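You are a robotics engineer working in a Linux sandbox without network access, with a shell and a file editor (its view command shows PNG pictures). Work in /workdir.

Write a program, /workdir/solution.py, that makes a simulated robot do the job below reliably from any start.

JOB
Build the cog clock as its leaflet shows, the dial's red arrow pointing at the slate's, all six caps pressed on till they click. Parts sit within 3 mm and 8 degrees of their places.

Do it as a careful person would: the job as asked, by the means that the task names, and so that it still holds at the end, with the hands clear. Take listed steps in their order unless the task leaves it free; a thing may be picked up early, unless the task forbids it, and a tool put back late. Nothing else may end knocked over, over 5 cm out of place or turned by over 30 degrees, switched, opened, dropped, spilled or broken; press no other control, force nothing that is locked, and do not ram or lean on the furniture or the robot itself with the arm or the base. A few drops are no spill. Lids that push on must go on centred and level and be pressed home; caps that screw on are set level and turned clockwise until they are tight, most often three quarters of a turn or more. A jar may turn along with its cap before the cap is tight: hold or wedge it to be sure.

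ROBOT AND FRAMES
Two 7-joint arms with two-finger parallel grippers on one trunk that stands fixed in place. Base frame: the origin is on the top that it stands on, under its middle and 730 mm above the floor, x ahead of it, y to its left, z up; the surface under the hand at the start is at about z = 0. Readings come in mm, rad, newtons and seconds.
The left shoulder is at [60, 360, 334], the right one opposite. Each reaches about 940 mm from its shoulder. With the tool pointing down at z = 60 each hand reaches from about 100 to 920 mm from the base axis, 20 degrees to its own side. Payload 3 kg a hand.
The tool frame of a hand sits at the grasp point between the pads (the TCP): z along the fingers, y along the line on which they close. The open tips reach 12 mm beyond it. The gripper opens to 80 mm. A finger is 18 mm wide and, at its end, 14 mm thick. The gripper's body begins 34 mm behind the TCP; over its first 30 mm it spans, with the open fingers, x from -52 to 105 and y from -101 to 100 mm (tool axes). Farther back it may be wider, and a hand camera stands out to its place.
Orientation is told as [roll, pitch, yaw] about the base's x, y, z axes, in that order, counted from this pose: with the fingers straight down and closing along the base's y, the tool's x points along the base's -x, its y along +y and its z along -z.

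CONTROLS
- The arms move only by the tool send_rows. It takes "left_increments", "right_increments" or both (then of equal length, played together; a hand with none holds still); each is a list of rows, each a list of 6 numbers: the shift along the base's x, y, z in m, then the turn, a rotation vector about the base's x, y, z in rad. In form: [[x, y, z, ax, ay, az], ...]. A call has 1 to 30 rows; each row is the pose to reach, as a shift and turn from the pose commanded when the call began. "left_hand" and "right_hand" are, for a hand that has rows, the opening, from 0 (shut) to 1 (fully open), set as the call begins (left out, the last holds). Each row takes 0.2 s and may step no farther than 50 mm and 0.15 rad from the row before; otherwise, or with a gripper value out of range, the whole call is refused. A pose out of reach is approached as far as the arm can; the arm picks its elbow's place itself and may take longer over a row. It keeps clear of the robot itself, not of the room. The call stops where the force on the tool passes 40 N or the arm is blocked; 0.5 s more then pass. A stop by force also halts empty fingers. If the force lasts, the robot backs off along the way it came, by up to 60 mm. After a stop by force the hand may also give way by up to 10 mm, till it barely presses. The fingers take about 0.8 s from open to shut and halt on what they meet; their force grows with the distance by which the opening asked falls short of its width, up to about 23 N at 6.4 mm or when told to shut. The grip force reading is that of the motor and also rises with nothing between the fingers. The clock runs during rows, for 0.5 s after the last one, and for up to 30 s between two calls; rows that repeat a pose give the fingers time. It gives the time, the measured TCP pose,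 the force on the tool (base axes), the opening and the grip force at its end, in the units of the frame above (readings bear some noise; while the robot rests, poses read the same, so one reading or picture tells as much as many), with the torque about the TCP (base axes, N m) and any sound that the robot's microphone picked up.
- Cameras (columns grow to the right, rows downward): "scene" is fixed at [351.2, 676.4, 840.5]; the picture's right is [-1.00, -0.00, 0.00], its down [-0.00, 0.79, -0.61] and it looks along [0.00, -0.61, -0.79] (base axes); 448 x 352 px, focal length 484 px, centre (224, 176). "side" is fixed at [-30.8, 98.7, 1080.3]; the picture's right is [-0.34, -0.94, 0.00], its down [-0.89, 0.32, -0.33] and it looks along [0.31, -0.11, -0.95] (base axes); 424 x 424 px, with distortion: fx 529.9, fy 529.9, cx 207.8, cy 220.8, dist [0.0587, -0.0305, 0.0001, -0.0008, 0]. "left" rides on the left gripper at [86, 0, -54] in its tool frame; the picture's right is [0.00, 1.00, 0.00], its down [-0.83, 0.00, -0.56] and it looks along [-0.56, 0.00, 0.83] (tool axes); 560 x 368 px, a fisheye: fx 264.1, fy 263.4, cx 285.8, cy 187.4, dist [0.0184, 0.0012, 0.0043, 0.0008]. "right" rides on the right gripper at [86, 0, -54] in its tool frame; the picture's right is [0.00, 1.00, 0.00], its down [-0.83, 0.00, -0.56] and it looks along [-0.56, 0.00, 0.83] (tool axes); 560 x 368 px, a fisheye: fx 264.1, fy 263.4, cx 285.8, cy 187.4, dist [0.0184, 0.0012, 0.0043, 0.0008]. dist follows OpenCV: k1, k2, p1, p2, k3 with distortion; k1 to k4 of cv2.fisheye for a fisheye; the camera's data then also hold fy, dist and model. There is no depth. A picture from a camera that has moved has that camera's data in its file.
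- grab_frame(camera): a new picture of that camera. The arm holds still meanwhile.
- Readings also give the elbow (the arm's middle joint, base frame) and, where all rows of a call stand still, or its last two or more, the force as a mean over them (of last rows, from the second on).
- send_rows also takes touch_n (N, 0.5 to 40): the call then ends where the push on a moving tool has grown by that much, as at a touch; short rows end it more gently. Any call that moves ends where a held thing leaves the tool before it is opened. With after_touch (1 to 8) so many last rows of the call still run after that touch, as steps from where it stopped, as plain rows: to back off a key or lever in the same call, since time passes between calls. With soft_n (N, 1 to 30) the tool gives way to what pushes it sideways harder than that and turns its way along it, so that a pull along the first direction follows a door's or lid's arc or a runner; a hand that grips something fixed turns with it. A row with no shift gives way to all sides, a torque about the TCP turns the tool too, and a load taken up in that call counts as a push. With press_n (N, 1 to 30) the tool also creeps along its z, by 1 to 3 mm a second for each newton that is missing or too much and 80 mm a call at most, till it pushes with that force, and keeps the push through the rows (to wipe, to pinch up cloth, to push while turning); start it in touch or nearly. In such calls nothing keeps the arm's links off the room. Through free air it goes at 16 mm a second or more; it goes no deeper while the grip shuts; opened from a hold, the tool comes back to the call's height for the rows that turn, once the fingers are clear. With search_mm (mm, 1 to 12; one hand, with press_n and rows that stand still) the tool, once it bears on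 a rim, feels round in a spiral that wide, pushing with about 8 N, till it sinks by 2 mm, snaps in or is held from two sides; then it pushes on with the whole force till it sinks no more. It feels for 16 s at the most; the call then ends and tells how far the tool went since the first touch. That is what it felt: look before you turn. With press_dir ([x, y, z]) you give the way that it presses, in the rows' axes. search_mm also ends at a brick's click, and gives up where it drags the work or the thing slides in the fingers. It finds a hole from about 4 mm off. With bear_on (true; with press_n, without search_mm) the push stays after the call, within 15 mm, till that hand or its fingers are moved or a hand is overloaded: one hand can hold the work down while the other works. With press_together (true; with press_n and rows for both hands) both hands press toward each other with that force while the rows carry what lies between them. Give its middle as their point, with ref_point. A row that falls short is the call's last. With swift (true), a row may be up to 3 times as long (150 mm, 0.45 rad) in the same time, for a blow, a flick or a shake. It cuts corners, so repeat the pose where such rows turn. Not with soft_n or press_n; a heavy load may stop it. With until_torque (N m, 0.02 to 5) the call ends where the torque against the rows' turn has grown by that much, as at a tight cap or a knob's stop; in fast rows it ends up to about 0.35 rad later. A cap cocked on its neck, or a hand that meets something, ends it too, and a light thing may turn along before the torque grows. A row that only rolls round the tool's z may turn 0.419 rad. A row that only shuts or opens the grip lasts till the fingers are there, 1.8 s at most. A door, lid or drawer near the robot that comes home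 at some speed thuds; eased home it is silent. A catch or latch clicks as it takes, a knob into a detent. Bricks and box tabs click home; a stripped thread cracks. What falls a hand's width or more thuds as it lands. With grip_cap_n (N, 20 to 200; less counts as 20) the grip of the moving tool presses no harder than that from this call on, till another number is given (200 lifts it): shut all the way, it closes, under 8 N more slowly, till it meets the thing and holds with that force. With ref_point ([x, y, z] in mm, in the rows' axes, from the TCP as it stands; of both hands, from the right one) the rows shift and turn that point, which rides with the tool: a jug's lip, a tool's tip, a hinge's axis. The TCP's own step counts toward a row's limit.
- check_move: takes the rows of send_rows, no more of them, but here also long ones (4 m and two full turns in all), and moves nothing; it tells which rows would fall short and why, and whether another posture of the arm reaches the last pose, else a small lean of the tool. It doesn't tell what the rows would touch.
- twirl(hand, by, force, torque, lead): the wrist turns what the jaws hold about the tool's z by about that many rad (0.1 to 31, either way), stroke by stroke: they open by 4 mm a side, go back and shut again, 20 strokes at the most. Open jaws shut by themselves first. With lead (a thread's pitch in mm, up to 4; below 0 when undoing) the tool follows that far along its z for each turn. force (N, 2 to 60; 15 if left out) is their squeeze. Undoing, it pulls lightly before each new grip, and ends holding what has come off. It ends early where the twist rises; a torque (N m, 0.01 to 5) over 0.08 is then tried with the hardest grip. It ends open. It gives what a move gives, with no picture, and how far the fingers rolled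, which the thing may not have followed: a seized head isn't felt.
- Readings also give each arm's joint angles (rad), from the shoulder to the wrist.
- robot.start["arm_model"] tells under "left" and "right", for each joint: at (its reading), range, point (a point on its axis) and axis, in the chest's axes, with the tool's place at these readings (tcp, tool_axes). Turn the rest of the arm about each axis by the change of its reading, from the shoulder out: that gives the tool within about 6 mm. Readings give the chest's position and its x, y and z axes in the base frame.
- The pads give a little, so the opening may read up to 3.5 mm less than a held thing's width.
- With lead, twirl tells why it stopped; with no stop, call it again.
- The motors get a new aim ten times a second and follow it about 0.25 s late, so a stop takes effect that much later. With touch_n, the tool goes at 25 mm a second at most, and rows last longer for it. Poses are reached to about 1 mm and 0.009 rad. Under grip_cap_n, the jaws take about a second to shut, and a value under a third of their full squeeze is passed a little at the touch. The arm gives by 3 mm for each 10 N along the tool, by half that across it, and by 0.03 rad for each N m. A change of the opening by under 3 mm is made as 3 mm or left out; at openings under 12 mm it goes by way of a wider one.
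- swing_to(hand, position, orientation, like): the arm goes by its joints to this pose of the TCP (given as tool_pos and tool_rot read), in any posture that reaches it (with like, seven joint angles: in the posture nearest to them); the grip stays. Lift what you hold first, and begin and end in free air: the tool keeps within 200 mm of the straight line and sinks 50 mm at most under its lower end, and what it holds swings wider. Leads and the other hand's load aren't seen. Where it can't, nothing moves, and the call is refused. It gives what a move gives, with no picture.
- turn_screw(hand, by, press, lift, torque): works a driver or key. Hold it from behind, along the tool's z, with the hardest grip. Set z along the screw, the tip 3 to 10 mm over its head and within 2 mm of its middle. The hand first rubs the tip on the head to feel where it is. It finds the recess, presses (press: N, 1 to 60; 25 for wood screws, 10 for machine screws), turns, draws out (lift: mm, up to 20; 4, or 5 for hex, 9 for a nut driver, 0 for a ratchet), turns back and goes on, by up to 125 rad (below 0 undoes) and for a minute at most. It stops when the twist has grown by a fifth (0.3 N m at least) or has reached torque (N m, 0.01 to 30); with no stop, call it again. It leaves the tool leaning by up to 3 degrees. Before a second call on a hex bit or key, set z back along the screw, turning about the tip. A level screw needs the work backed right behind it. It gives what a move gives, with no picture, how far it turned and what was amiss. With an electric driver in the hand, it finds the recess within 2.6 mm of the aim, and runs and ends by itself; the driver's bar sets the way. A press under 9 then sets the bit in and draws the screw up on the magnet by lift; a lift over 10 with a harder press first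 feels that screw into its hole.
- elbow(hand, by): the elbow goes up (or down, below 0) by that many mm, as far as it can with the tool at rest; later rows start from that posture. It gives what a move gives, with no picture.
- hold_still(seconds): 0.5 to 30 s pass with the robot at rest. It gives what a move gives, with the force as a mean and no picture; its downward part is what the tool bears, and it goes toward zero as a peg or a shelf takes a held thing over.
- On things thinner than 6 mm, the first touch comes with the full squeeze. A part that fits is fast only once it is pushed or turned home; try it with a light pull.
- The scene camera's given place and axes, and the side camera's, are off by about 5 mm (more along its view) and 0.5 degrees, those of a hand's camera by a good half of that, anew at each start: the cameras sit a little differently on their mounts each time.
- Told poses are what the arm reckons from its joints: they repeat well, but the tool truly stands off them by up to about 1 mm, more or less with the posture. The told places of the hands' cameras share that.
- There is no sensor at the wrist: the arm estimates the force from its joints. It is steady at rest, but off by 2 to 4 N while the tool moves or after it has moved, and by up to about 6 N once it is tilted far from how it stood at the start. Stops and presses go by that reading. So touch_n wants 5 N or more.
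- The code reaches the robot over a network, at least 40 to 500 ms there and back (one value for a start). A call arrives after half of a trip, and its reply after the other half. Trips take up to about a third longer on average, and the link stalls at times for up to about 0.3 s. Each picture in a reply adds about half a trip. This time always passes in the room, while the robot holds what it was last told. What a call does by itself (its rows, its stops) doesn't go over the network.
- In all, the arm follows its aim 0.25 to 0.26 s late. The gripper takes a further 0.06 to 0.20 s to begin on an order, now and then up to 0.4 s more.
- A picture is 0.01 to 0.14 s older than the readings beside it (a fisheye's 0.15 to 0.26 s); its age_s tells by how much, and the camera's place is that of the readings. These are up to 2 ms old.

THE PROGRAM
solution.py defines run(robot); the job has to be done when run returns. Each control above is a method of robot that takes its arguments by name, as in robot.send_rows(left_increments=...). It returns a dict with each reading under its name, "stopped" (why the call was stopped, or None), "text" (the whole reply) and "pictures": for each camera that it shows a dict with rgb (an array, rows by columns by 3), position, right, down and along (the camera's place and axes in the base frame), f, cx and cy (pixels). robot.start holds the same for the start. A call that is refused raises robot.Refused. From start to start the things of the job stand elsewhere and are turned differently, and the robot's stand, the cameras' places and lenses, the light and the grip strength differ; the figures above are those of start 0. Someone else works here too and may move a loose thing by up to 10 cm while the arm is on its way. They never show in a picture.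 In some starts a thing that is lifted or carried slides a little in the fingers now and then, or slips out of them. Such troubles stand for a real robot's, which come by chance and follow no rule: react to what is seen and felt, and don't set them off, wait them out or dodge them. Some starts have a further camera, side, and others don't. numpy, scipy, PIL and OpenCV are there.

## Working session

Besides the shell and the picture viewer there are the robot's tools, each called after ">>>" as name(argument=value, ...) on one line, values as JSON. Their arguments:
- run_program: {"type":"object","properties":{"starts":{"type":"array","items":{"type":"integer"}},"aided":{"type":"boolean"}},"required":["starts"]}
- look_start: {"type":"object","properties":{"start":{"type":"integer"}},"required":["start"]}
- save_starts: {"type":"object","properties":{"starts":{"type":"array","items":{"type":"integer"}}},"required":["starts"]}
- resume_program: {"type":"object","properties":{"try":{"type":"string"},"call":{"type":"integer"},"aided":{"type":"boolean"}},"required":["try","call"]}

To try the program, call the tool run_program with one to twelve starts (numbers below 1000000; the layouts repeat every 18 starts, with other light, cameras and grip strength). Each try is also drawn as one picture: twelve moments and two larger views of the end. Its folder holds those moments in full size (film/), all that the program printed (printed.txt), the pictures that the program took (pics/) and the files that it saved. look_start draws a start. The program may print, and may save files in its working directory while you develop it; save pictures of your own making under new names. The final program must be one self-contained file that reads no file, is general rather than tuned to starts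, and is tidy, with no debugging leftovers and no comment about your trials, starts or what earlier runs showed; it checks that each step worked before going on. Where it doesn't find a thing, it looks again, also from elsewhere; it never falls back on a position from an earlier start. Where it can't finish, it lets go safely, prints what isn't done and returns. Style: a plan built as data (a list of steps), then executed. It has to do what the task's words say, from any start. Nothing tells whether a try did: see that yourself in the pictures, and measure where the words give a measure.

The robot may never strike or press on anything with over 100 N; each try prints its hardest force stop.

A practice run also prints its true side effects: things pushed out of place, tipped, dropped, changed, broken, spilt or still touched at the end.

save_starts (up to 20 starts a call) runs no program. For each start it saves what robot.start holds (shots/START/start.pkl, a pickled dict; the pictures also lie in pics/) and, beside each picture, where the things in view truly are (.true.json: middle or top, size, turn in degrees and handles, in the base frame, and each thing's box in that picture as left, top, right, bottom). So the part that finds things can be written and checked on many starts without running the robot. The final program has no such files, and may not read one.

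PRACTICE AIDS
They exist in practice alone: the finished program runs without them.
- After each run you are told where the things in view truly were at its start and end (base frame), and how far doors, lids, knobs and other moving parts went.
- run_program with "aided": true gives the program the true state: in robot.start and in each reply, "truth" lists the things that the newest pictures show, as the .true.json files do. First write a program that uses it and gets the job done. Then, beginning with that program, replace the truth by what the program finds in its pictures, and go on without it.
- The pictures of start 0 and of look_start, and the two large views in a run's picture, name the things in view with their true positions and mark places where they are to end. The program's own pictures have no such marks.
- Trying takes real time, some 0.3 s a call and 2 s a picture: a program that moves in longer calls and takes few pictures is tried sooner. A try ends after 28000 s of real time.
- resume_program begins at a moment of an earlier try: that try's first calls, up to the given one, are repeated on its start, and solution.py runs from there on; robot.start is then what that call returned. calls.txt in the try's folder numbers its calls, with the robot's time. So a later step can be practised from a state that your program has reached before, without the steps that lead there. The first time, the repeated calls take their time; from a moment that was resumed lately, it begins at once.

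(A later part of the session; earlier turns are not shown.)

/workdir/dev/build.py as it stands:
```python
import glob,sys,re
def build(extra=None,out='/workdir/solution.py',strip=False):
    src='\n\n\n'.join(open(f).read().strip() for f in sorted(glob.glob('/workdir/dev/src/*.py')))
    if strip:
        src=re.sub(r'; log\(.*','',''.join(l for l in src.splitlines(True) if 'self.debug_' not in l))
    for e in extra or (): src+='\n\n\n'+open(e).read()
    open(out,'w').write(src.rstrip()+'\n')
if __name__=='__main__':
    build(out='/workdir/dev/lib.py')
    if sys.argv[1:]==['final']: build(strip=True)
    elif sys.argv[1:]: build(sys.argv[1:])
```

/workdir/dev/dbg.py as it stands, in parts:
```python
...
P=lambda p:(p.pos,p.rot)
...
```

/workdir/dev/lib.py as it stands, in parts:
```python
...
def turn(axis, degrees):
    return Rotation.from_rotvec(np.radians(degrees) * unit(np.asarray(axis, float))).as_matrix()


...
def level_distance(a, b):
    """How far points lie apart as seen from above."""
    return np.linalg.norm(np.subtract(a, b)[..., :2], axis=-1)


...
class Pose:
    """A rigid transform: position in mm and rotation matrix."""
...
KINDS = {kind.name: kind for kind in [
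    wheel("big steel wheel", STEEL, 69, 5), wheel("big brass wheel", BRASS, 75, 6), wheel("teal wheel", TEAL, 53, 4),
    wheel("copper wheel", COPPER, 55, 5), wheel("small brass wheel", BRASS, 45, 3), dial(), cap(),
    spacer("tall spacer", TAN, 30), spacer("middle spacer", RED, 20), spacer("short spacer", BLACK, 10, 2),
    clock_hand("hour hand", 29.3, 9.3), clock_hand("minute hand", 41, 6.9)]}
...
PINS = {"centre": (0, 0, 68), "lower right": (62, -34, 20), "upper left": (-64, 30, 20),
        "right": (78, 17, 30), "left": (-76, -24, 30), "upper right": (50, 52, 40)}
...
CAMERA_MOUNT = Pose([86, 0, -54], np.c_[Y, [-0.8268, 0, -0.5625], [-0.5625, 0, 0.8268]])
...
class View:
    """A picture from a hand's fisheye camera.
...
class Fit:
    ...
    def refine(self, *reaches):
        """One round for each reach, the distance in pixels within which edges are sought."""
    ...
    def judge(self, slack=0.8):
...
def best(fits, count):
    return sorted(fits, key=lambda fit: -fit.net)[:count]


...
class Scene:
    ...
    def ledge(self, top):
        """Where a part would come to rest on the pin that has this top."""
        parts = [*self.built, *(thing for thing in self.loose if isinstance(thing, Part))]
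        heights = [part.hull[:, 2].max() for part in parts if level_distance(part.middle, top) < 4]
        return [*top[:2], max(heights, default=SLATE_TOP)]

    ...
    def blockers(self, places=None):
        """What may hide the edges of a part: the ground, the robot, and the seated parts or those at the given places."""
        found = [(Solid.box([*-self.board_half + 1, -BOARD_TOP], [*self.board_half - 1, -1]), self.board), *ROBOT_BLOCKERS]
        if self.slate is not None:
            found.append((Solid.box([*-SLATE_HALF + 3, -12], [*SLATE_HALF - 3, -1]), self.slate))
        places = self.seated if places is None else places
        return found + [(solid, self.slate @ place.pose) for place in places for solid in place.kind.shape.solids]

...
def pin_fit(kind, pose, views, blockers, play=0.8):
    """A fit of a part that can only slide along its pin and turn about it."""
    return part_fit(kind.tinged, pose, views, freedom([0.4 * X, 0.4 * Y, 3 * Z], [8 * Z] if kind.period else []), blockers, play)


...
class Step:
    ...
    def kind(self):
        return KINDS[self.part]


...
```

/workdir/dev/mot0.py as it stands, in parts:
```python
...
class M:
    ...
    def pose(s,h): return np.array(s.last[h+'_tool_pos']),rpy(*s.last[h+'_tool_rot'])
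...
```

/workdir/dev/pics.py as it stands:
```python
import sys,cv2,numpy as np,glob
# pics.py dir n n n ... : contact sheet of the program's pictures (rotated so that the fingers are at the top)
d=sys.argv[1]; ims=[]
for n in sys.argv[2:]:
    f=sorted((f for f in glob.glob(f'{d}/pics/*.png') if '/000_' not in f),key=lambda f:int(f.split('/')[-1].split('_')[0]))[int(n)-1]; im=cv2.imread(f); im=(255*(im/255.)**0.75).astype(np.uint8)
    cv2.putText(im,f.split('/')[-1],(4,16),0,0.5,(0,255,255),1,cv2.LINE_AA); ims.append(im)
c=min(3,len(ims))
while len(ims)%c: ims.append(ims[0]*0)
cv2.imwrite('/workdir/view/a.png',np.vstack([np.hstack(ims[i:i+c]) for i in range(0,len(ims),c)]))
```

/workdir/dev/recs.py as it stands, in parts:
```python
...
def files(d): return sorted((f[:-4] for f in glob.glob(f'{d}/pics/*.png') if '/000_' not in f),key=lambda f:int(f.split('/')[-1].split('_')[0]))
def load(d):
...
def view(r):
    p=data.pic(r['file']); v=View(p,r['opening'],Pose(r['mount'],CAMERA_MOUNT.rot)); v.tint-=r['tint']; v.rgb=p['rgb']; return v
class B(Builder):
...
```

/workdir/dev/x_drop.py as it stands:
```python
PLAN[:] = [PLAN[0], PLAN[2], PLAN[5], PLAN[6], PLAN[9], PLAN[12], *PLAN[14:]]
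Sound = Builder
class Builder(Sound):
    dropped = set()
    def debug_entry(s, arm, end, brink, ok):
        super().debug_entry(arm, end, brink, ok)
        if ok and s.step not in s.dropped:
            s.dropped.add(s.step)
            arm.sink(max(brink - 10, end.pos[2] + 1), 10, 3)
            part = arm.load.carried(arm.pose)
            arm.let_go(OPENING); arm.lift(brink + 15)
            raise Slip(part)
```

>>> run_program(starts=[1,2,3,6])

```text
start 1: the program ran to its end; ended at 774 s after 542 calls; force stops 0; side effects: none; picture: runs/064_start1/film.png
truly, at the start (base frame, mm): slate plaque middle [365.0, 0.0, 52.0], turned -90.0 degrees; big brass wheel middle [472.0, 306.0, 18.0], turned 164.0 degrees; copper wheel middle [460.0, 200.0, 18.0], turned -90.0 degrees; short spacer middle [135.0, 211.0, 5.0], turned -165.0 degrees; big steel wheel middle [489.0, -315.0, 18.0], turned -92.0 degrees; teal wheel middle [476.0, -168.0, 18.0], turned 128.0 degrees; short spacer middle [218.0, 118.0, 17.0], turned 50.0 degrees; small brass wheel middle [330.0, 203.0, 18.0], turned -180.0 degrees; middle spacer middle [227.0, 327.0, 22.0], turned -142.0 degrees; tall spacer middle [154.0, 118.0, 15.0], turned 146.0 degrees; clock dial middle [335.0, -292.0, 18.0], turned -90.0 degrees; hour hand middle [147.0, -41.0, 5.0], turned -101.0 degrees; minute hand middle [140.0, 61.0, 5.0], turned -33.0 degrees; pearl cap middle [237.0, 165.0, 18.0], turned -90.0 degrees; pearl cap middle [143.0, -162.0, 6.0], turned 113.0 degrees; pearl cap middle [65.0, 158.0, 6.0], turned 98.0 degrees
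truly, at the end (base frame, mm): slate plaque middle [364.0, -1.0, 52.0], turned -90.0 degrees; big brass wheel middle [472.0, 306.0, 18.0], turned 164.0 degrees; copper wheel middle [460.0, 200.0, 18.0], turned -90.0 degrees; short spacer middle [135.0, 211.0, 5.0], turned -165.0 degrees; big steel wheel middle [489.0, -315.0, 18.0], turned -92.0 degrees; teal wheel middle [476.0, -168.0, 18.0], turned 128.0 degrees; short spacer middle [218.0, 118.0, 17.0], turned 50.0 degrees; small brass wheel middle [330.0, 203.0, 18.0], turned -180.0 degrees; middle spacer middle [227.0, 327.0, 22.0], turned -142.0 degrees; tall spacer middle [364.0, -1.0, 39.0], turned 151.0 degrees; clock dial middle [364.0, -1.0, 60.0], turned -89.0 degrees; hour hand middle [369.0, 8.0, 71.0], turned -32.0 degrees; minute hand middle [372.0, -16.0, 80.0], turned -150.0 degrees; pearl cap middle [364.0, -1.0, 91.0], turned -92.0 degrees; pearl cap middle [143.0, -162.0, 6.0], turned 113.0 degrees; pearl cap middle [65.0, 158.0, 6.0], turned 98.0 degrees
The hour hand no longer sits right, and has to go on anew.
The clock is built.

start 2: the program ran to its end; ended at 749 s after 558 calls; force stops 0; side effects: none; picture: runs/064_start2/film.png
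truly, at the start (base frame, mm): slate plaque middle [391.0, -102.0, 52.0], turned 8.0 degrees; big brass wheel middle [514.0, 198.0, 18.0], turned -81.0 degrees; copper wheel middle [342.0, 214.0, 18.0], turned 164.0 degrees; short spacer middle [191.0, 145.0, 17.0], turned 132.0 degrees; big steel wheel middle [533.0, -403.0, 15.0], turned 64.0 degrees; teal wheel middle [486.0, -297.0, 18.0], turned 24.0 degrees; short spacer middle [272.0, 113.0, 17.0], turned -87.0 degrees; small brass wheel middle [381.0, 44.0, 18.0], turned -141.0 degrees; middle spacer middle [179.0, 218.0, 12.0], turned 153.0 degrees; tall spacer middle [282.0, 197.0, 27.0], turned 52.0 degrees; clock dial middle [328.0, -430.0, 18.0], turned -70.0 degrees; hour hand middle [199.0, -207.0, 17.0], turned 150.0 degrees; minute hand middle [223.0, -440.0, 17.0], turned 73.0 degrees; pearl cap middle [119.0, 34.0, 6.0], turned -37.0 degrees; pearl cap middle [151.0, -135.0, 6.0], turned -144.0 degrees; pearl cap middle [79.0, 59.0, 6.0], turned 95.0 degrees
truly, at the end (base frame, mm): slate plaque middle [392.0, -101.0, 52.0], turned 8.0 degrees; big brass wheel middle [514.0, 198.0, 18.0], turned -81.0 degrees; copper wheel middle [342.0, 214.0, 18.0], turned 164.0 degrees; short spacer middle [191.0, 145.0, 17.0], turned 132.0 degrees; big steel wheel middle [534.0, -403.0, 15.0], turned 64.0 degrees; teal wheel middle [486.0, -297.0, 18.0], turned 24.0 degrees; short spacer middle [272.0, 113.0, 17.0], turned -87.0 degrees; small brass wheel middle [381.0, 44.0, 18.0], turned -141.0 degrees; middle spacer middle [182.0, 220.0, 10.0], turned 158.0 degrees; tall spacer middle [392.0, -100.0, 39.0], turned 49.0 degrees; clock dial middle [392.0, -101.0, 60.0], turned 7.0 degrees; hour hand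 middle [383.0, -96.0, 71.0], turned 66.0 degrees; minute hand middle [406.0, -91.0, 80.0], turned -52.0 degrees; pearl cap middle [119.0, 34.0, 6.0], turned -37.0 degrees; pearl cap middle [392.0, -101.0, 91.0], turned 162.0 degrees; pearl cap middle [79.0, 59.0, 6.0], turned 95.0 degrees
The dial no longer sits right, and has to go on anew.
dial: the minute hand does not show where it was
The clock is built.

start 3: the program ran to its end; ended at 647 s after 411 calls; force stops 0; side effects: none; picture: runs/064_start3/film.png
truly, at the start (base frame, mm): slate plaque middle [365.0, 0.0, 52.0], turned -90.0 degrees; big brass wheel middle [515.0, 280.0, 18.0], turned 162.0 degrees; copper wheel middle [362.0, 295.0, 18.0], turned -66.0 degrees; short spacer middle [218.0, 334.0, 17.0], turned 16.0 degrees; big steel wheel middle [511.0, -363.0, 18.0], turned -135.0 degrees; teal wheel middle [385.0, -180.0, 18.0], turned 108.0 degrees; short spacer middle [131.0, 146.0, 5.0], turned 149.0 degrees; small brass wheel middle [389.0, 175.0, 18.0], turned 67.0 degrees; middle spacer middle [305.0, 397.0, 10.0], turned 113.0 degrees; tall spacer middle [177.0, 349.0, 15.0], turned -161.0 degrees; clock dial middle [327.0, -335.0, 18.0], turned -95.0 degrees; hour hand middle [230.0, -52.0, 17.0], turned 40.0 degrees; minute hand middle [110.0, -151.0, 5.0], turned -53.0 degrees; pearl cap middle [237.0, 165.0, 18.0], turned -90.0 degrees; pearl cap middle [209.0, -200.0, 18.0], turned 5.0 degrees; pearl cap middle [253.0, 202.0, 18.0], turned 15.0 degrees
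truly, at the end (base frame, mm): slate plaque middle [368.0, -1.0, 52.0], turned -90.0 degrees; big brass wheel middle [515.0, 280.0, 18.0], turned 162.0 degrees; copper wheel middle [362.0, 295.0, 18.0], turned -66.0 degrees; short spacer middle [218.0, 334.0, 17.0], turned 16.0 degrees; big steel wheel middle [511.0, -363.0, 18.0], turned -135.0 degrees; teal wheel middle [385.0, -180.0, 18.0], turned 108.0 degrees; short spacer middle [131.0, 146.0, 5.0], turned 149.0 degrees; small brass wheel middle [389.0, 175.0, 18.0], turned 67.0 degrees; middle spacer middle [305.0, 397.0, 10.0], turned 113.0 degrees; tall spacer middle [368.0, -2.0, 39.0], turned -175.0 degrees; clock dial middle [368.0, -2.0, 60.0], turned -90.0 degrees; hour hand middle [374.0, 8.0, 71.0], turned -32.0 degrees; minute hand middle [377.0, -15.0, 80.0], turned -150.0 degrees; pearl cap middle [368.0, -1.0, 91.0], turned -91.0 degrees; pearl cap middle [209.0, -200.0, 18.0], turned 5.0 degrees; pearl cap middle [253.0, 202.0, 18.0], turned 15.0 degrees
The dial no longer sits right, and has to go on anew.
The clock is built.

start 6: the program ran to its end; ended at 628 s after 365 calls; force stops 0; side effects: none; picture: runs/064_start6/film.png
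truly, at the start (base frame, mm): slate plaque middle [412.0, -117.0, 52.0], turned 1.0 degrees; big brass wheel middle [532.0, 219.0, 15.0], turned 61.0 degrees; copper wheel middle [370.0, 199.0, 18.0], turned 90.0 degrees; short spacer middle [208.0, 203.0, 17.0], turned 22.0 degrees; big steel wheel middle [522.0, -458.0, 18.0], turned -172.0 degrees; teal wheel middle [435.0, -327.0, 18.0], turned 56.0 degrees; short spacer middle [245.0, 206.0, 17.0], turned -75.0 degrees; small brass wheel middle [378.0, 127.0, 18.0], turned -129.0 degrees; middle spacer middle [159.0, 203.0, 10.0], turned -124.0 degrees; tall spacer middle [297.0, 216.0, 27.0], turned -49.0 degrees; clock dial middle [332.0, -411.0, 18.0], turned 82.0 degrees; hour hand middle [189.0, -242.0, 17.0], turned 147.0 degrees; minute hand middle [213.0, -149.0, 17.0], turned 66.0 degrees; pearl cap middle [147.0, 121.0, 6.0], turned 64.0 degrees; pearl cap middle [58.0, -203.0, 6.0], turned -124.0 degrees; pearl cap middle [181.0, 85.0, 6.0], turned -101.0 degrees
truly, at the end (base frame, mm): slate plaque middle [411.0, -116.0, 52.0], turned 1.0 degrees; big brass wheel middle [532.0, 219.0, 15.0], turned 61.0 degrees; copper wheel middle [370.0, 199.0, 18.0], turned 90.0 degrees; short spacer middle [208.0, 203.0, 17.0], turned 22.0 degrees; big steel wheel middle [523.0, -458.0, 17.0], turned -171.0 degrees; teal wheel middle [435.0, -327.0, 18.0], turned 56.0 degrees; short spacer middle [245.0, 206.0, 17.0], turned -75.0 degrees; small brass wheel middle [378.0, 127.0, 18.0], turned -129.0 degrees; middle spacer middle [159.0, 203.0, 10.0], turned -124.0 degrees; tall spacer middle [411.0, -116.0, 39.0], turned -52.0 degrees; clock dial middle [411.0, -116.0, 60.0], turned 0.0 degrees; hour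 hand middle [401.0, -110.0, 71.0], turned 58.0 degrees; minute hand middle [425.0, -107.0, 80.0], turned -59.0 degrees; pearl cap middle [147.0, 121.0, 6.0], turned 64.0 degrees; pearl cap middle [58.0, -203.0, 6.0], turned -124.0 degrees; pearl cap middle [181.0, 85.0, 6.0], turned -101.0 degrees
The hour hand no longer sits right, and has to go on anew.
The clock is built.
```

```bash
cd /workdir; python dev/build.py dev/dbg.py dev/x_drop.py
```

```text
(no output)
```

>>> run_program(starts=[7,8,9,10])

```text
start 7: the program ran to its end; ended at 1726 s after 1099 calls; force stops 0; side effects: none; picture: runs/065_start7/film.png
truly, at the start (base frame, mm): slate plaque middle [357.0, -22.0, 52.0], turned -91.0 degrees; big brass wheel middle [447.0, 286.0, 18.0], turned -91.0 degrees; copper wheel middle [454.0, 201.0, 18.0], turned 1.0 degrees; short spacer middle [197.0, 111.0, 17.0], turned -155.0 degrees; big steel wheel middle [543.0, -353.0, 6.0], turned -142.0 degrees; teal wheel middle [406.0, -221.0, 18.0], turned -54.0 degrees; short spacer middle [246.0, 114.0, 17.0], turned 174.0 degrees; small brass wheel middle [355.0, 196.0, 18.0], turned 172.0 degrees; middle spacer middle [271.0, 232.0, 22.0], turned 128.0 degrees; tall spacer middle [324.0, 373.0, 8.0], turned -12.0 degrees; clock dial middle [322.0, -314.0, 18.0], turned -91.0 degrees; hour hand middle [238.0, -312.0, 17.0], turned 123.0 degrees; minute hand middle [237.0, 22.0, 17.0], turned 136.0 degrees; pearl cap middle [160.0, 255.0, 6.0], turned 13.0 degrees; pearl cap middle [183.0, -157.0, 18.0], turned 57.0 degrees; pearl cap middle [217.0, 214.0, 18.0], turned 84.0 degrees
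truly, at the end (base frame, mm): slate plaque middle [357.0, -26.0, 52.0], turned -91.0 degrees; big brass wheel middle [447.0, 286.0, 18.0], turned -91.0 degrees; copper wheel middle [454.0, 201.0, 18.0], turned 1.0 degrees; short spacer middle [197.0, 111.0, 17.0], turned -155.0 degrees; big steel wheel middle [322.0, -88.0, 30.0], turned -163.0 degrees; teal wheel middle [373.0, -105.0, 40.0], turned -91.0 degrees; short spacer middle [373.0, -105.0, 29.0], turned -117.0 degrees; small brass wheel middle [355.0, 195.0, 18.0], turned 172.0 degrees; middle spacer middle [271.0, 232.0, 22.0], turned 128.0 degrees; tall spacer middle [357.0, -26.0, 39.0], turned 28.0 degrees; clock dial middle [358.0, -27.0, 60.0], turned -89.0 degrees; hour hand middle [363.0, -17.0, 71.0], turned -34.0 degrees; minute hand middle [365.0, -41.0, 80.0], turned -152.0 degrees; pearl cap middle [160.0, 255.0, 6.0], turned 13.0 degrees; pearl cap middle [373.0, -105.0, 52.0], turned 57.0 degrees; pearl cap middle [357.0, -27.0, 92.0], turned 96.0 degrees
big steel wheel: the big steel wheel slipped out of the fingers
tall spacer: the tall spacer slipped out of the fingers
short spacer: the short spacer slipped out of the fingers
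teal wheel: the teal wheel slipped out of the fingers
cap: the cap slipped out of the fingers
cap: the cap slipped out of the fingers
dial: the dial slipped out of the fingers
hour hand: the hour hand slipped out of the fingers
minute hand: the minute hand slipped out of the fingers
cap: the cap slipped out of the fingers
cap: the cap does not go onto its pin
Stopping: the cap on the centre pin does not click.
Not done: the cap on the centre pin.

start 8: the program ran to its end; ended at 1243 s after 897 calls; force stops 0; side effects: none; picture: runs/065_start8/film.png
truly, at the start (base frame, mm): slate plaque middle [371.0, 19.0, 52.0], turned -88.0 degrees; big brass wheel middle [423.0, 360.0, 18.0], turned 165.0 degrees; copper wheel middle [380.0, 231.0, 18.0], turned -61.0 degrees; short spacer middle [166.0, 447.0, 5.0], turned 161.0 degrees; big steel wheel middle [385.0, -294.0, 18.0], turned 96.0 degrees; teal wheel middle [499.0, -206.0, 6.0], turned 81.0 degrees; short spacer middle [159.0, 272.0, 17.0], turned -40.0 degrees; small brass wheel middle [302.0, 254.0, 18.0], turned -106.0 degrees; middle spacer middle [161.0, 173.0, 22.0], turned -88.0 degrees; tall spacer middle [91.0, 203.0, 15.0], turned -8.0 degrees; clock dial middle [285.0, -242.0, 18.0], turned -90.0 degrees; hour hand middle [33.0, -218.0, 5.0], turned 47.0 degrees; minute hand middle [181.0, 72.0, 17.0], turned 127.0 degrees; pearl cap middle [37.0, 198.0, 6.0], turned 49.0 degrees; pearl cap middle [173.0, -56.0, 18.0], turned 117.0 degrees; pearl cap middle [5.0, 236.0, 6.0], turned 105.0 degrees
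truly, at the end (base frame, mm): slate plaque middle [372.0, 20.0, 52.0], turned -88.0 degrees; big brass wheel middle [423.0, 360.0, 18.0], turned 165.0 degrees; copper wheel middle [380.0, 231.0, 18.0], turned -61.0 degrees; short spacer middle [393.0, -58.0, 39.0], turned 107.0 degrees; big steel wheel middle [341.0, -43.0, 30.0], turned -155.0 degrees; teal wheel middle [392.0, -58.0, 50.0], turned 92.0 degrees; short spacer middle [392.0, -58.0, 29.0], turned -69.0 degrees; small brass wheel middle [302.0, 254.0, 18.0], turned -106.0 degrees; middle spacer middle [161.0, 173.0, 22.0], turned -87.0 degrees; tall spacer middle [372.0, 20.0, 39.0], turned -13.0 degrees; clock dial middle [285.0, -242.0, 18.0], turned -90.0 degrees; hour hand middle [33.0, -218.0, 5.0], turned 47.0 degrees; minute hand middle [181.0, 72.0, 17.0], turned 127.0 degrees; pearl cap middle [37.0, 198.0, 6.0], turned 49.0 degrees; pearl cap middle [173.0, -56.0, 18.0], turned 117.0 degrees; pearl cap middle [5.0, 236.0, 6.0], turned 105.0 degrees
big steel wheel: the big steel wheel slipped out of the fingers
big steel wheel: the big steel wheel slipped out of the fingers
tall spacer: the tall spacer slipped out of the fingers
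short spacer: the short spacer slipped out of the fingers
teal wheel: the teal wheel slipped out of the fingers
Stopping: no teal wheel is to be found.
Not done: the teal wheel on the right pin.
Not done: the cap on the lower right pin.
Not done: the cap on the right pin.
Not done: the dial on the centre pin.
Not done: the hour hand on the centre pin.
Not done: the minute hand on the centre pin.
Not done: the cap on the centre pin.

start 9: the program ran to its end; ended at 1572 s after 1001 calls; force stops 0; side effects: none; picture: runs/065_start9/film.png
truly, at the start (base frame, mm): slate plaque middle [315.0, 0.0, 52.0], turned -90.0 degrees; big brass wheel middle [330.0, 300.0, 18.0], turned -123.0 degrees; copper wheel middle [402.0, 171.0, 18.0], turned -103.0 degrees; short spacer middle [153.0, 156.0, 17.0], turned -19.0 degrees; big steel wheel middle [457.0, -331.0, 18.0], turned -93.0 degrees; teal wheel middle [427.0, -235.0, 18.0], turned -17.0 degrees; short spacer middle [158.0, 200.0, 17.0], turned -77.0 degrees; small brass wheel middle [315.0, 190.0, 18.0], turned -90.0 degrees; middle spacer middle [131.0, 248.0, 10.0], turned -68.0 degrees; tall spacer middle [103.0, 168.0, 15.0], turned 104.0 degrees; clock dial middle [259.0, -278.0, 18.0], turned 155.0 degrees; hour hand middle [112.0, 46.0, 5.0], turned -128.0 degrees; minute hand middle [173.0, -52.0, 17.0], turned -167.0 degrees; pearl cap middle [63.0, 159.0, 6.0], turned -140.0 degrees; pearl cap middle [187.0, -144.0, 18.0], turned 114.0 degrees; pearl cap middle [-29.0, 111.0, 6.0], turned -106.0 degrees
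truly, at the end (base frame, mm): slate plaque middle [314.0, 2.0, 52.0], turned -90.0 degrees; big brass wheel middle [330.0, 300.0, 18.0], turned -123.0 degrees; copper wheel middle [402.0, 171.0, 18.0], turned -103.0 degrees; short spacer middle [153.0, 156.0, 17.0], turned -19.0 degrees; big steel wheel middle [281.0, -60.0, 30.0], turned -18.0 degrees; teal wheel middle [331.0, -76.0, 40.0], turned 2.0 degrees; short spacer middle [331.0, -76.0, 29.0], turned -63.0 degrees; small brass wheel middle [315.0, 190.0, 18.0], turned -90.0 degrees; middle spacer middle [131.0, 248.0, 10.0], turned -68.0 degrees; tall spacer middle [314.0, 2.0, 39.0], turned 103.0 degrees; clock dial middle [314.0, 2.0, 60.0], turned -91.0 degrees; hour hand middle [320.0, 11.0, 71.0], turned -33.0 degrees; minute hand middle [322.0, -13.0, 80.0], turned -151.0 degrees; pearl cap middle [314.0, 2.0, 91.0], turned -132.0 degrees; pearl cap middle [280.0, -60.0, 42.0], turned 74.0 degrees; pearl cap middle [-29.0, 111.0, 6.0], turned -106.0 degrees
big steel wheel: the big steel wheel slipped out of the fingers
tall spacer: the tall spacer slipped out of the fingers
short spacer: the short spacer slipped out of the fingers
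teal wheel: the teal wheel slipped out of the fingers
cap: the cap slipped out of the fingers
cap: the cap slipped out of the fingers
dial: the dial slipped out of the fingers
hour hand: the hour hand slipped out of the fingers
hour hand: the hour hand slipped out of the fingers
minute hand: the minute hand slipped out of the fingers
cap: the cap slipped out of the fingers
The clock is built.

start 10: the program ran to its end; ended at 1549 s after 1016 calls; force stops 0; side effects: none; picture: runs/065_start10/film.png
truly, at the start (base frame, mm): slate plaque middle [397.0, -93.0, 52.0], turned 12.0 degrees; big brass wheel middle [344.0, 86.0, 18.0], turned 6.0 degrees; copper wheel middle [497.0, 187.0, 18.0], turned 2.0 degrees; short spacer middle [182.0, 313.0, 8.0], turned 94.0 degrees; big steel wheel middle [523.0, -344.0, 17.0], turned -45.0 degrees; teal wheel middle [422.0, -323.0, 18.0], turned 119.0 degrees; short spacer middle [257.0, 288.0, 17.0], turned 127.0 degrees; small brass wheel middle [353.0, 267.0, 18.0], turned 19.0 degrees; middle spacer middle [290.0, 403.0, 10.0], turned -54.0 degrees; tall spacer middle [299.0, 301.0, 27.0], turned 78.0 degrees; clock dial middle [307.0, -277.0, 18.0], turned 92.0 degrees; hour hand middle [237.0, 97.0, 17.0], turned -40.0 degrees; minute hand middle [136.0, -55.0, 5.0], turned 127.0 degrees; pearl cap middle [125.0, 136.0, 6.0], turned -97.0 degrees; pearl cap middle [205.0, -188.0, 18.0], turned 77.0 degrees; pearl cap middle [260.0, 231.0, 18.0], turned 53.0 degrees
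truly, at the end (base frame, mm): slate plaque middle [403.0, -90.0, 52.0], turned 12.0 degrees; big brass wheel middle [344.0, 86.0, 18.0], turned 6.0 degrees; copper wheel middle [497.0, 187.0, 18.0], turned 2.0 degrees; short spacer middle [182.0, 313.0, 8.0], turned 94.0 degrees; big steel wheel middle [471.0, -111.0, 30.0], turned 85.0 degrees; teal wheel middle [476.0, -57.0, 40.0], turned -78.0 degrees; short spacer middle [476.0, -57.0, 29.0], turned 175.0 degrees; small brass wheel middle [353.0, 267.0, 18.0], turned 19.0 degrees; middle spacer middle [290.0, 403.0, 10.0], turned -54.0 degrees; tall spacer middle [403.0, -90.0, 39.0], turned 60.0 degrees; clock dial middle [404.0, -90.0, 60.0], turned 14.0 degrees; hour hand middle [394.0, -86.0, 71.0], turned 68.0 degrees; minute hand middle [416.0, -79.0, 79.0], turned -46.0 degrees; pearl cap middle [125.0, 136.0, 6.0], turned -97.0 degrees; pearl cap middle [471.0, -111.0, 42.0], turned 90.0 degrees; pearl cap middle [260.0, 231.0, 18.0], turned 53.0 degrees
big steel wheel: the big steel wheel slipped out of the fingers
tall spacer: the tall spacer slipped out of the fingers
short spacer: the short spacer slipped out of the fingers
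teal wheel: the teal wheel slipped out of the fingers
cap: the cap slipped out of the fingers
cap: the cap slipped out of the fingers
dial: the dial slipped out of the fingers
hour hand: the hour hand slipped out of the fingers
minute hand: the minute hand slipped out of the fingers
cap: the cap slipped out of the fingers
The clock is built.
```

```bash
cd /workdir; awk '/STEP.*short/{f=1} f' runs/065_start8/log.txt | grep -v "check\|  slate sh0.[6-9]\|ELBOW" | head -28 | cut -c1-190; echo; awk '/STEP.*cap centre/{f=1} f' runs/065_start7/log.txt | grep -v "check\|  slate sh0.[6-9]\|ELBOW" | head -70 | cut -c1-170
```

```text
STEP 230 short spacer right t 330 cpu 44
 examine 249 p32 [192.0, 81.0, 17.0] 10 -> ('minute hand', [193.5, 83.2, 16.5], 'tilt 0') 3s
 examine 263 p34 [160.5, 274.9, 17.0] 10 -> ('short spacer', [159.0, 273.1, 17.0], 'tilt 0') 3s
 take 263 short spacer 96 None  0s
 take 277 short spacer 2813 ('left', 14.7, 'hub', [-6.0, -0.0, 9.4], 'tilt', 53, 'yaw', -61, 'j', [0.2, 0.0, 2.9]) p35 sh0.53 d[-0.1, 0.3] 12s
 aside 283 [360.3, 516.1, 5.2] tilt 1
 examine 290 p37 [360.3, 516.1, 5.2] 12 -> ('short spacer', [360.9, 517.0, 5.0], 'tilt 0') 1s
 take 304 short spacer 96 ('left', 14.9, 'hub', [-0.2, -0.0, 10.6], 'tilt', 12, 'yaw', 15, 'j', [0.2, -0.0, 2.7]) p38 sh0.63 d[0.3, -0.1] 0s
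  load 309 p39 firm sh0.45 net8 d[-0.4, 0.1, 0.0] r[0.0, 0.0] tilt 0 | 9
  entry 313 True nudge,brink (0, 0) [0.1, -0.6] at [0.1, -0.7] depth 4.8 left
  TROUBLE the short spacer slipped out of the fingers
 examine 328 p41 [392.2, -57.8, 29.0] 40 -> None 8s
 examine 343 p43 [41.2, -223.4, 5.0] 10 -> ('hour hand', [42.2, -225.7, 4.5], 'tilt 0') 3s
 examine 362 p45 [162.9, 449.1, 5.0] 10 -> ('short spacer', [165.8, 447.5, 5.0], 'tilt 0') 3s
 take 362 short spacer 40 None  0s
 take 376 short spacer 2119 ('left', 14.5, 'hub', [-6.2, 0.0, 10.2], 'tilt', 53, 'yaw', 44, 'j', [0.3, 0.0, 2.9]) p46 sh0.76 d[-0.2, 0.1] 8s
 aside 381 [319.4, 576.2, 5.1] tilt 1
 examine 388 p48 [319.4, 576.2, 5.1] 12 -> ('short spacer', [318.8, 576.7, 5.0], 'tilt 0') 1s
 take 402 short spacer 96 ('left', 14.9, 'hub', [0.1, 0.0, 10.8], 'tilt', 12, 'yaw', 28, 'j', [0.2, -0.0, 2.8]) p49 sh0.67 d[0.0, 0.1] 0s
  load 408 p50 firm sh0.43 net7 d[-0.1, -0.0, 0.0] r[0.0, 0.0] tilt 0 | -6
  entry 412 True nudge,brink (0, 0) [0.2, 0.7] at [-0.0, -0.1] depth 3.5 left
  # 413 send_rows {'touch_n': 12} [395.0, -58.1, 48.7] F [-0.8, -0.1, 1.7] w 14.9 touch 
  # 414 send_rows {'touch_n': 12} [395.2, -58.3, 48.3] F [-0.5, 0.7, 1.5] w 14.9 touch 
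  # 415 send_rows {'touch_n': 8} [395.3, -58.5, 48.3] F [-0.5, 0.7, 1.6] w 14.9 touch 
  seated 417 8.7 
  confirm 418 p51 sh0.29 d[-0.1, 0.0, 1.5] dyaw 0.0 f13 short spacer tilt 0
  confirm 426 p52 sh0.28 d[0.0, -0.0, 8.2] dyaw 0.0 f24 short spacer tilt 0
STEP 426 teal wheel right t 618 cpu 90

STEP 819 cap centre t 1280 cpu 127
 examine 834 p101 [215.5, 216.1, 17.0] 10 -> ('cap', [216.3, 212.4, 18.0], 'tilt 0') 1s
 take 854 cap 96 ('right', 15.0, 'hub', [0.2, 0.0, 9.9], 'tilt', 12, 'yaw', 135, 'j', [0.6, 0.0, 2.1]) p102 sh0.54 d[-2.5, -1.2] 1s
  load 859 p103 firm sh0.66 net29 d[1.7, -0.1, 0.2] r[0.0, 0.0] tilt 0 | 1
  # 863 send_rows {'touch_n': 10} [354.1, -23.5, 109.3] F [2.3, 1.1, 0.9] w 15.0 touch 
  # 864 send_rows {'touch_n': 10} [354.4, -23.3, 109.3] F [2.2, 0.8, 0.8] w 15.0 touch 
  entry 864 False nudge,brink (0, 0) [-0.7, 0.2] at [-0.4, -0.4] depth -1.1 right
  load 866 p104 firm sh0.72 net35 d[-1.3, -0.0, -0.1] r[-0.0, 0.0] tilt 0 | -6
  entry 871 True nudge,brink (-1, 0) [-0.6, 0.7] at [0.5, -0.8] depth 5.8 right
  TROUBLE the cap slipped out of the fingers
 examine 886 p106 [355.4, -23.7, 63.0] 40 -> None 1s
 examine 900 p108 [194.4, -311.7, 17.0] 10 -> ('cap', [195.1, -311.3, 18.0], 'tilt 0') 1s
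 take 924 cap 96 ('left', 14.7, 'hub', [0.1, 0.0, 10.1], 'tilt', 12, 'yaw', -166, 'j', [0.9, 0.4, 1.6]) p109 sh0.61 d[-0.3, 0.1] 1s
  load 929 p110 firm sh0.58 net19 d[-0.7, -0.0, 0.0] r[0.0, 0.0] tilt 0 | -2
  # 930 send_rows {} [357.7, -25.7, 113.8] F [-0.2, 0.9, 10.6] w 14.7  ['heard: snap']
  # 931 send_rows {'touch_n': 10} [357.7, -25.7, 113.7] F [1.0, -2.4, 2.1] w 14.7 touch 
  # 932 send_rows {'touch_n': 10} [357.7, -25.8, 113.7] F [0.0, -1.1, 1.6] w 14.7 touch 
  entry 932 False nudge,brink (0, 0) [0.0, 0.1] at [-0.0, 0.2] depth -5.9 left
  load 934 p111 firm sh0.12 net-31 d[1.1, 0.0, 0.1] r[0.0, 0.0] tilt 0 | -1
  # 936 send_rows {'touch_n': 10} [357.2, -25.7, 113.5] F [-0.5, -4.3, 1.9] w 14.7 touch 
  # 937 send_rows {'touch_n': 10} [357.4, -25.9, 113.5] F [-0.1, -3.0, 2.0] w 14.7 touch 
  entry 937 False nudge,brink (-1, 0) [-0.8, 0.1] at [-0.6, 0.5] depth 0.2 left
  load 939 p112 firm sh0.11 net-32 d[0.9, 0.0, 0.0] r[0.0, 0.0] tilt 0 | -2
  # 942 send_rows {'touch_n': 10} [359.3, -25.3, 113.8] F [0.5, -1.2, 3.3] w 14.7 touch 
  # 943 send_rows {'touch_n': 10} [359.3, -25.4, 113.8] F [1.6, -2.6, 2.2] w 14.7 touch 
  entry 943 False nudge,brink (1, 0) [1.0, 0.1] at [1.1, 0.2] depth -0.1 left
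  load 945 p113 firm sh0.11 net-32 d[0.4, 0.2, 0.0] r[0.0, 0.0] tilt 0 | 1
  # 949 send_rows {'touch_n': 10} [357.5, -25.0, 113.6] F [1.3, -1.2, 2.2] w 14.7 touch 
  # 950 send_rows {'touch_n': 10} [357.7, -25.0, 113.6] F [1.2, -1.8, 2.9] w 14.7 touch 
  entry 950 False nudge,brink (0, 0) [-0.0, -0.5] at [0.1, -0.5] depth 0.2 left
  load 952 p114 firm sh0.11 net-32 d[0.2, -0.1, 0.0] r[0.0, 0.0] tilt 0 | -4
  # 955 send_rows {'touch_n': 10} [358.5, -26.7, 113.8] F [0.0, -2.9, 2.9] w 14.7 touch 
  # 956 send_rows {'touch_n': 10} [358.6, -26.8, 113.8] F [0.6, -1.4, 3.4] w 14.7 touch 
  entry 956 False nudge,brink (0, 1) [0.1, 1.1] at [0.2, 1.3] depth -0.0 left
  load 958 p115 firm sh0.12 net-29 d[0.7, 0.1, 0.0] r[0.0, 0.0] tilt 0 | -5
  # 962 send_rows {'touch_n': 10} [358.2, -24.2, 113.6] F [1.5, -1.8, 2.4] w 14.7 touch 
  # 963 send_rows {'touch_n': 10} [358.4, -24.5, 113.5] F [-0.2, -2.0, 1.2] w 14.7 touch 
  entry 963 False nudge,brink (0, -1) [0.2, -1.6] at [0.5, -0.8] depth 0.3 left
  load 965 p116 firm sh0.12 net-31 d[0.8, -0.0, 0.0] r[0.0, 0.0] tilt 0 | -5
  # 969 send_rows {'touch_n': 10} [356.2, -26.7, 114.0] F [0.3, -1.8, 2.4] w 14.7 touch 
  # 970 send_rows {'touch_n': 10} [356.4, -26.7, 114.0] F [0.1, -1.8, 2.6] w 14.7 touch 
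  entry 970 False nudge,brink (-2, 0) [-2.5, 0.6] at [-2.1, 0.8] depth -0.2 left
  load 972 p117 firm sh0.12 net-31 d[0.7, 0.0, 0.0] r[-0.0, 0.0] tilt 0 | -1
  # 976 send_rows {'touch_n': 10} [359.6, -24.9, 113.7] F [0.6, -3.0, 3.1] w 14.7 touch 
  # 977 send_rows {'touch_n': 10} [359.8, -25.3, 113.7] F [-0.4, -2.5, 1.6] w 14.7 touch 
  entry 977 False nudge,brink (2, 0) [1.5, -0.2] at [1.7, 0.4] depth 0.3 left
  load 979 p118 firm sh0.12 net-32 d[0.1, -0.0, 0.0] r[0.0, 0.0] tilt 0 | -1
  # 983 send_rows {'touch_n': 10} [355.8, -25.9, 113.8] F [-0.1, -2.1, 3.1] w 14.7 touch 
  # 984 send_rows {'touch_n': 10} [356.0, -26.0, 113.8] F [-0.9, -1.6, 2.1] w 14.7 touch 
  entry 984 False nudge,brink (-3, 0) [-2.2, -0.4] at [-2.2, -0.2] depth 0.2 left
  load 986 p119 firm sh0.10 net-33 d[0.5, 0.0, 0.0] r[0.0, 0.0] tilt 0 | -3
  # 990 send_rows {'touch_n': 10} [361.4, -24.9, 113.7] F [2.0, -2.5, 3.2] w 14.7 touch 
  # 991 send_rows {'touch_n': 10} [361.6, -25.0, 113.6] F [1.4, -0.8, 2.8] w 14.7 touch 
  entry 991 False nudge,brink (3, 0) [2.6, -0.6] at [3.2, 0.3] depth 0.4 left
  TROUBLE the cap does not go onto its pin
 aside 998 [450.7, 426.3, 6.1] tilt 0
 examine 1013 p121 [450.7, 426.3, 6.1] 12 -> ('cap', [451.4, 424.5, 6.0], 'tilt 0') 1s
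 take 1027 cap 96 ('left', 14.7, 'hub', [0.2, 0.0, 10.6], 'tilt', 12, 'yaw', -1, 'j', [0.3, -0.0, 2.6]) p122 sh0.84 d[0.3, 0.1] 0s
  load 1032 p123 firm sh0.34 net-5 d[-0.2, 0.0, 0.0] r[0.0, -0.0] tilt 0 | -3
  # 1036 send_rows {'touch_n': 10} [357.8, -26.3, 111.9] F [0.1, -1.2, 3.4] w 14.7 touch 
  # 1037 send_rows {'touch_n': 10} [357.3, -26.0, 112.1] F [2.0, -2.4, 2.0] w 14.7 touch 
  entry 1037 False nudge,brink (0, 0) [-0.6, -0.4] at [0.1, 0.3] depth -3.7 left
  load 1039 p124 firm sh0.18 net-22 d[0.6, 0.0, 0.0] r[0.0, -0.0] tilt 12 | SLID sh0.52 net9 d[-1.8, -0.0, -3.0] r[-11.5, -0.0]
  load 1041 p125 firm sh0.40 net2 d[-0.1, -0.0, -0.0] r[0.0, -0.0] tilt 0 | 1
  # 1043 send_rows {'touch_n': 10} [358.2, -26.5, 112.5] F [-0.9, -1.0, 3.4] w 14.7 touch 
  # 1044 send_rows {'touch_n': 10} [358.4, -26.3, 112.5] F [-1.2, -0.5, 2.7] w 14.7 touch 
  entry 1044 False nudge,brink (-1, 0) [-0.9, -0.2] at [-1.4, -0.1] depth -3.1 left
  load 1046 p126 firm sh0.29 net-10 d[-1.4, 0.1, -0.1] r[-0.0, 0.0] tilt 11 | SLID sh0.57 net15 d[1.2, 0.4, 5.9] r[10.8, -0.0]
  load 1048 p127 firm sh0.28 net-14 d[-1.0, -0.1, -0.1] r[-0.0, -0.0] tilt 0 | -0
  entry 1052 True nudge,brink (1, 0) [1.2, -0.5] at [1.4, -0.5] depth 4.5 left
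```

```bash
cd /workdir; python dev/pics.py runs/065_start7 105 106 110; cp view/a.png view/b.png; python dev/pics.py runs/065_start8 40 41 52; python - <<'E'
import cv2,numpy as np
cv2.imwrite('/workdir/view/a.png',np.vstack([cv2.imread('/workdir/view/b.png'),cv2.imread('/workdir/view/a.png')]))
E
cat > dev/t_thr3.py <<'E'
from recs import *
from multiprocessing import Pool
def fits(scene,kind,top,views):
    poses=[Pose(scene.ledge(top),turn(Z,yaw)) for yaw in np.arange(0,kind.period or 1,6)]
    fs=best((pin_fit(kind,p,views,scene.blockers()).judge(2.5) for p in poses),4)
    return max((round(f.refine(6,4,3,2,2).judge().share,2),round(f.pose.pos[2]-poses[0].pos[2],1)) for f in fs)
def one(d):
    out=[]; R=load(d); F=files(d)
    for r in R:
        b=B(r); sc=b.scene; sc.board,sc.board_half=Pose(*r['board'][0]),r['board'][1]; step=r['step']
        if r['what']=='examine' and '065' in d and r['spread']==40 and level_distance(sc.slate@PINS[step.pin],r['middle'])<8:
            vs=[]
            for f in F[r['pic']-2:r['pic']]:
                side=f.split('_')[-1]; v=View(data.pic(f),80,Pose(r['cams'][side][0],CAMERA_MOUNT.rot)); v.tint-=r['cams'][side][1]; vs.append(v)
            out.append(('P',step.part,step.pin,fits(sc,step.kind,sc.slate@PINS[step.pin],vs)))
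        if r['what']=='confirm' and '062' in d and step.part in('middle spacer','tall spacer'):
            for pin in('left','right'):
                out.append(('N','short spacer','',fits(sc,KINDS['short spacer'],sc.slate@PINS[pin],[view(r)])))
    return out
if __name__=='__main__':
    with Pool(2) as P: out=sum(P.map(one,sorted(glob.glob('/workdir/runs/06[25]_*')),1),[])
    from collections import defaultdict
    G=defaultdict(list)
    for o in out: G[o[:3]].append(tuple(map(float,o[3])))
    for k,v in sorted(G.items()): print(k,sorted(v)[::-1][:14])
E
cd dev; python t_thr3.py
```

```text
('N', 'short spacer', '') [(0.19, 0.7), (0.19, -0.4), (0.19, -1.6), (0.18, 0.7), (0.18, 0.2), (0.17, 0.3), (0.17, 0.1), (0.17, 0.0), (0.17, -0.0), (0.17, -0.2), (0.17, -1.0), (0.16, 0.5), (0.15, -0.4), (0.14, 0.4)]
('P', 'big steel wheel', 'lower right') [(0.73, 1.4), (0.73, 1.2), (0.71, 1.0), (0.71, -0.0), (0.66, -0.5)]
('P', 'cap', 'centre') [(0.73, 2.0), (0.6, 1.8), (0.56, 3.0)]
('P', 'cap', 'lower right') [(0.73, 1.6), (0.67, 1.2), (0.63, 1.5)]
('P', 'cap', 'right') [(0.88, 2.2), (0.86, 2.6), (0.84, 1.8)]
('P', 'dial', 'centre') [(0.69, 0.2), (0.66, -0.2), (0.64, 0.3)]
('P', 'hour hand', 'centre') [(0.6, -0.8), (0.54, -0.7), (0.48, -0.4)]
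('P', 'minute hand', 'centre') [(0.54, -1.1), (0.51, -0.9), (0.46, -0.0)]
('P', 'short spacer', 'right') [(0.54, 0.8), (0.48, 0.5), (0.45, 0.1), (0.32, -0.4)]
('P', 'tall spacer', 'centre') [(0.77, 1.4), (0.72, 0.3), (0.67, 0.4), (0.67, 0.2)]
('P', 'teal wheel', 'right') [(0.79, 1.2), (0.77, 0.3), (0.7, 0.0), (0.2, 1.1)]
```

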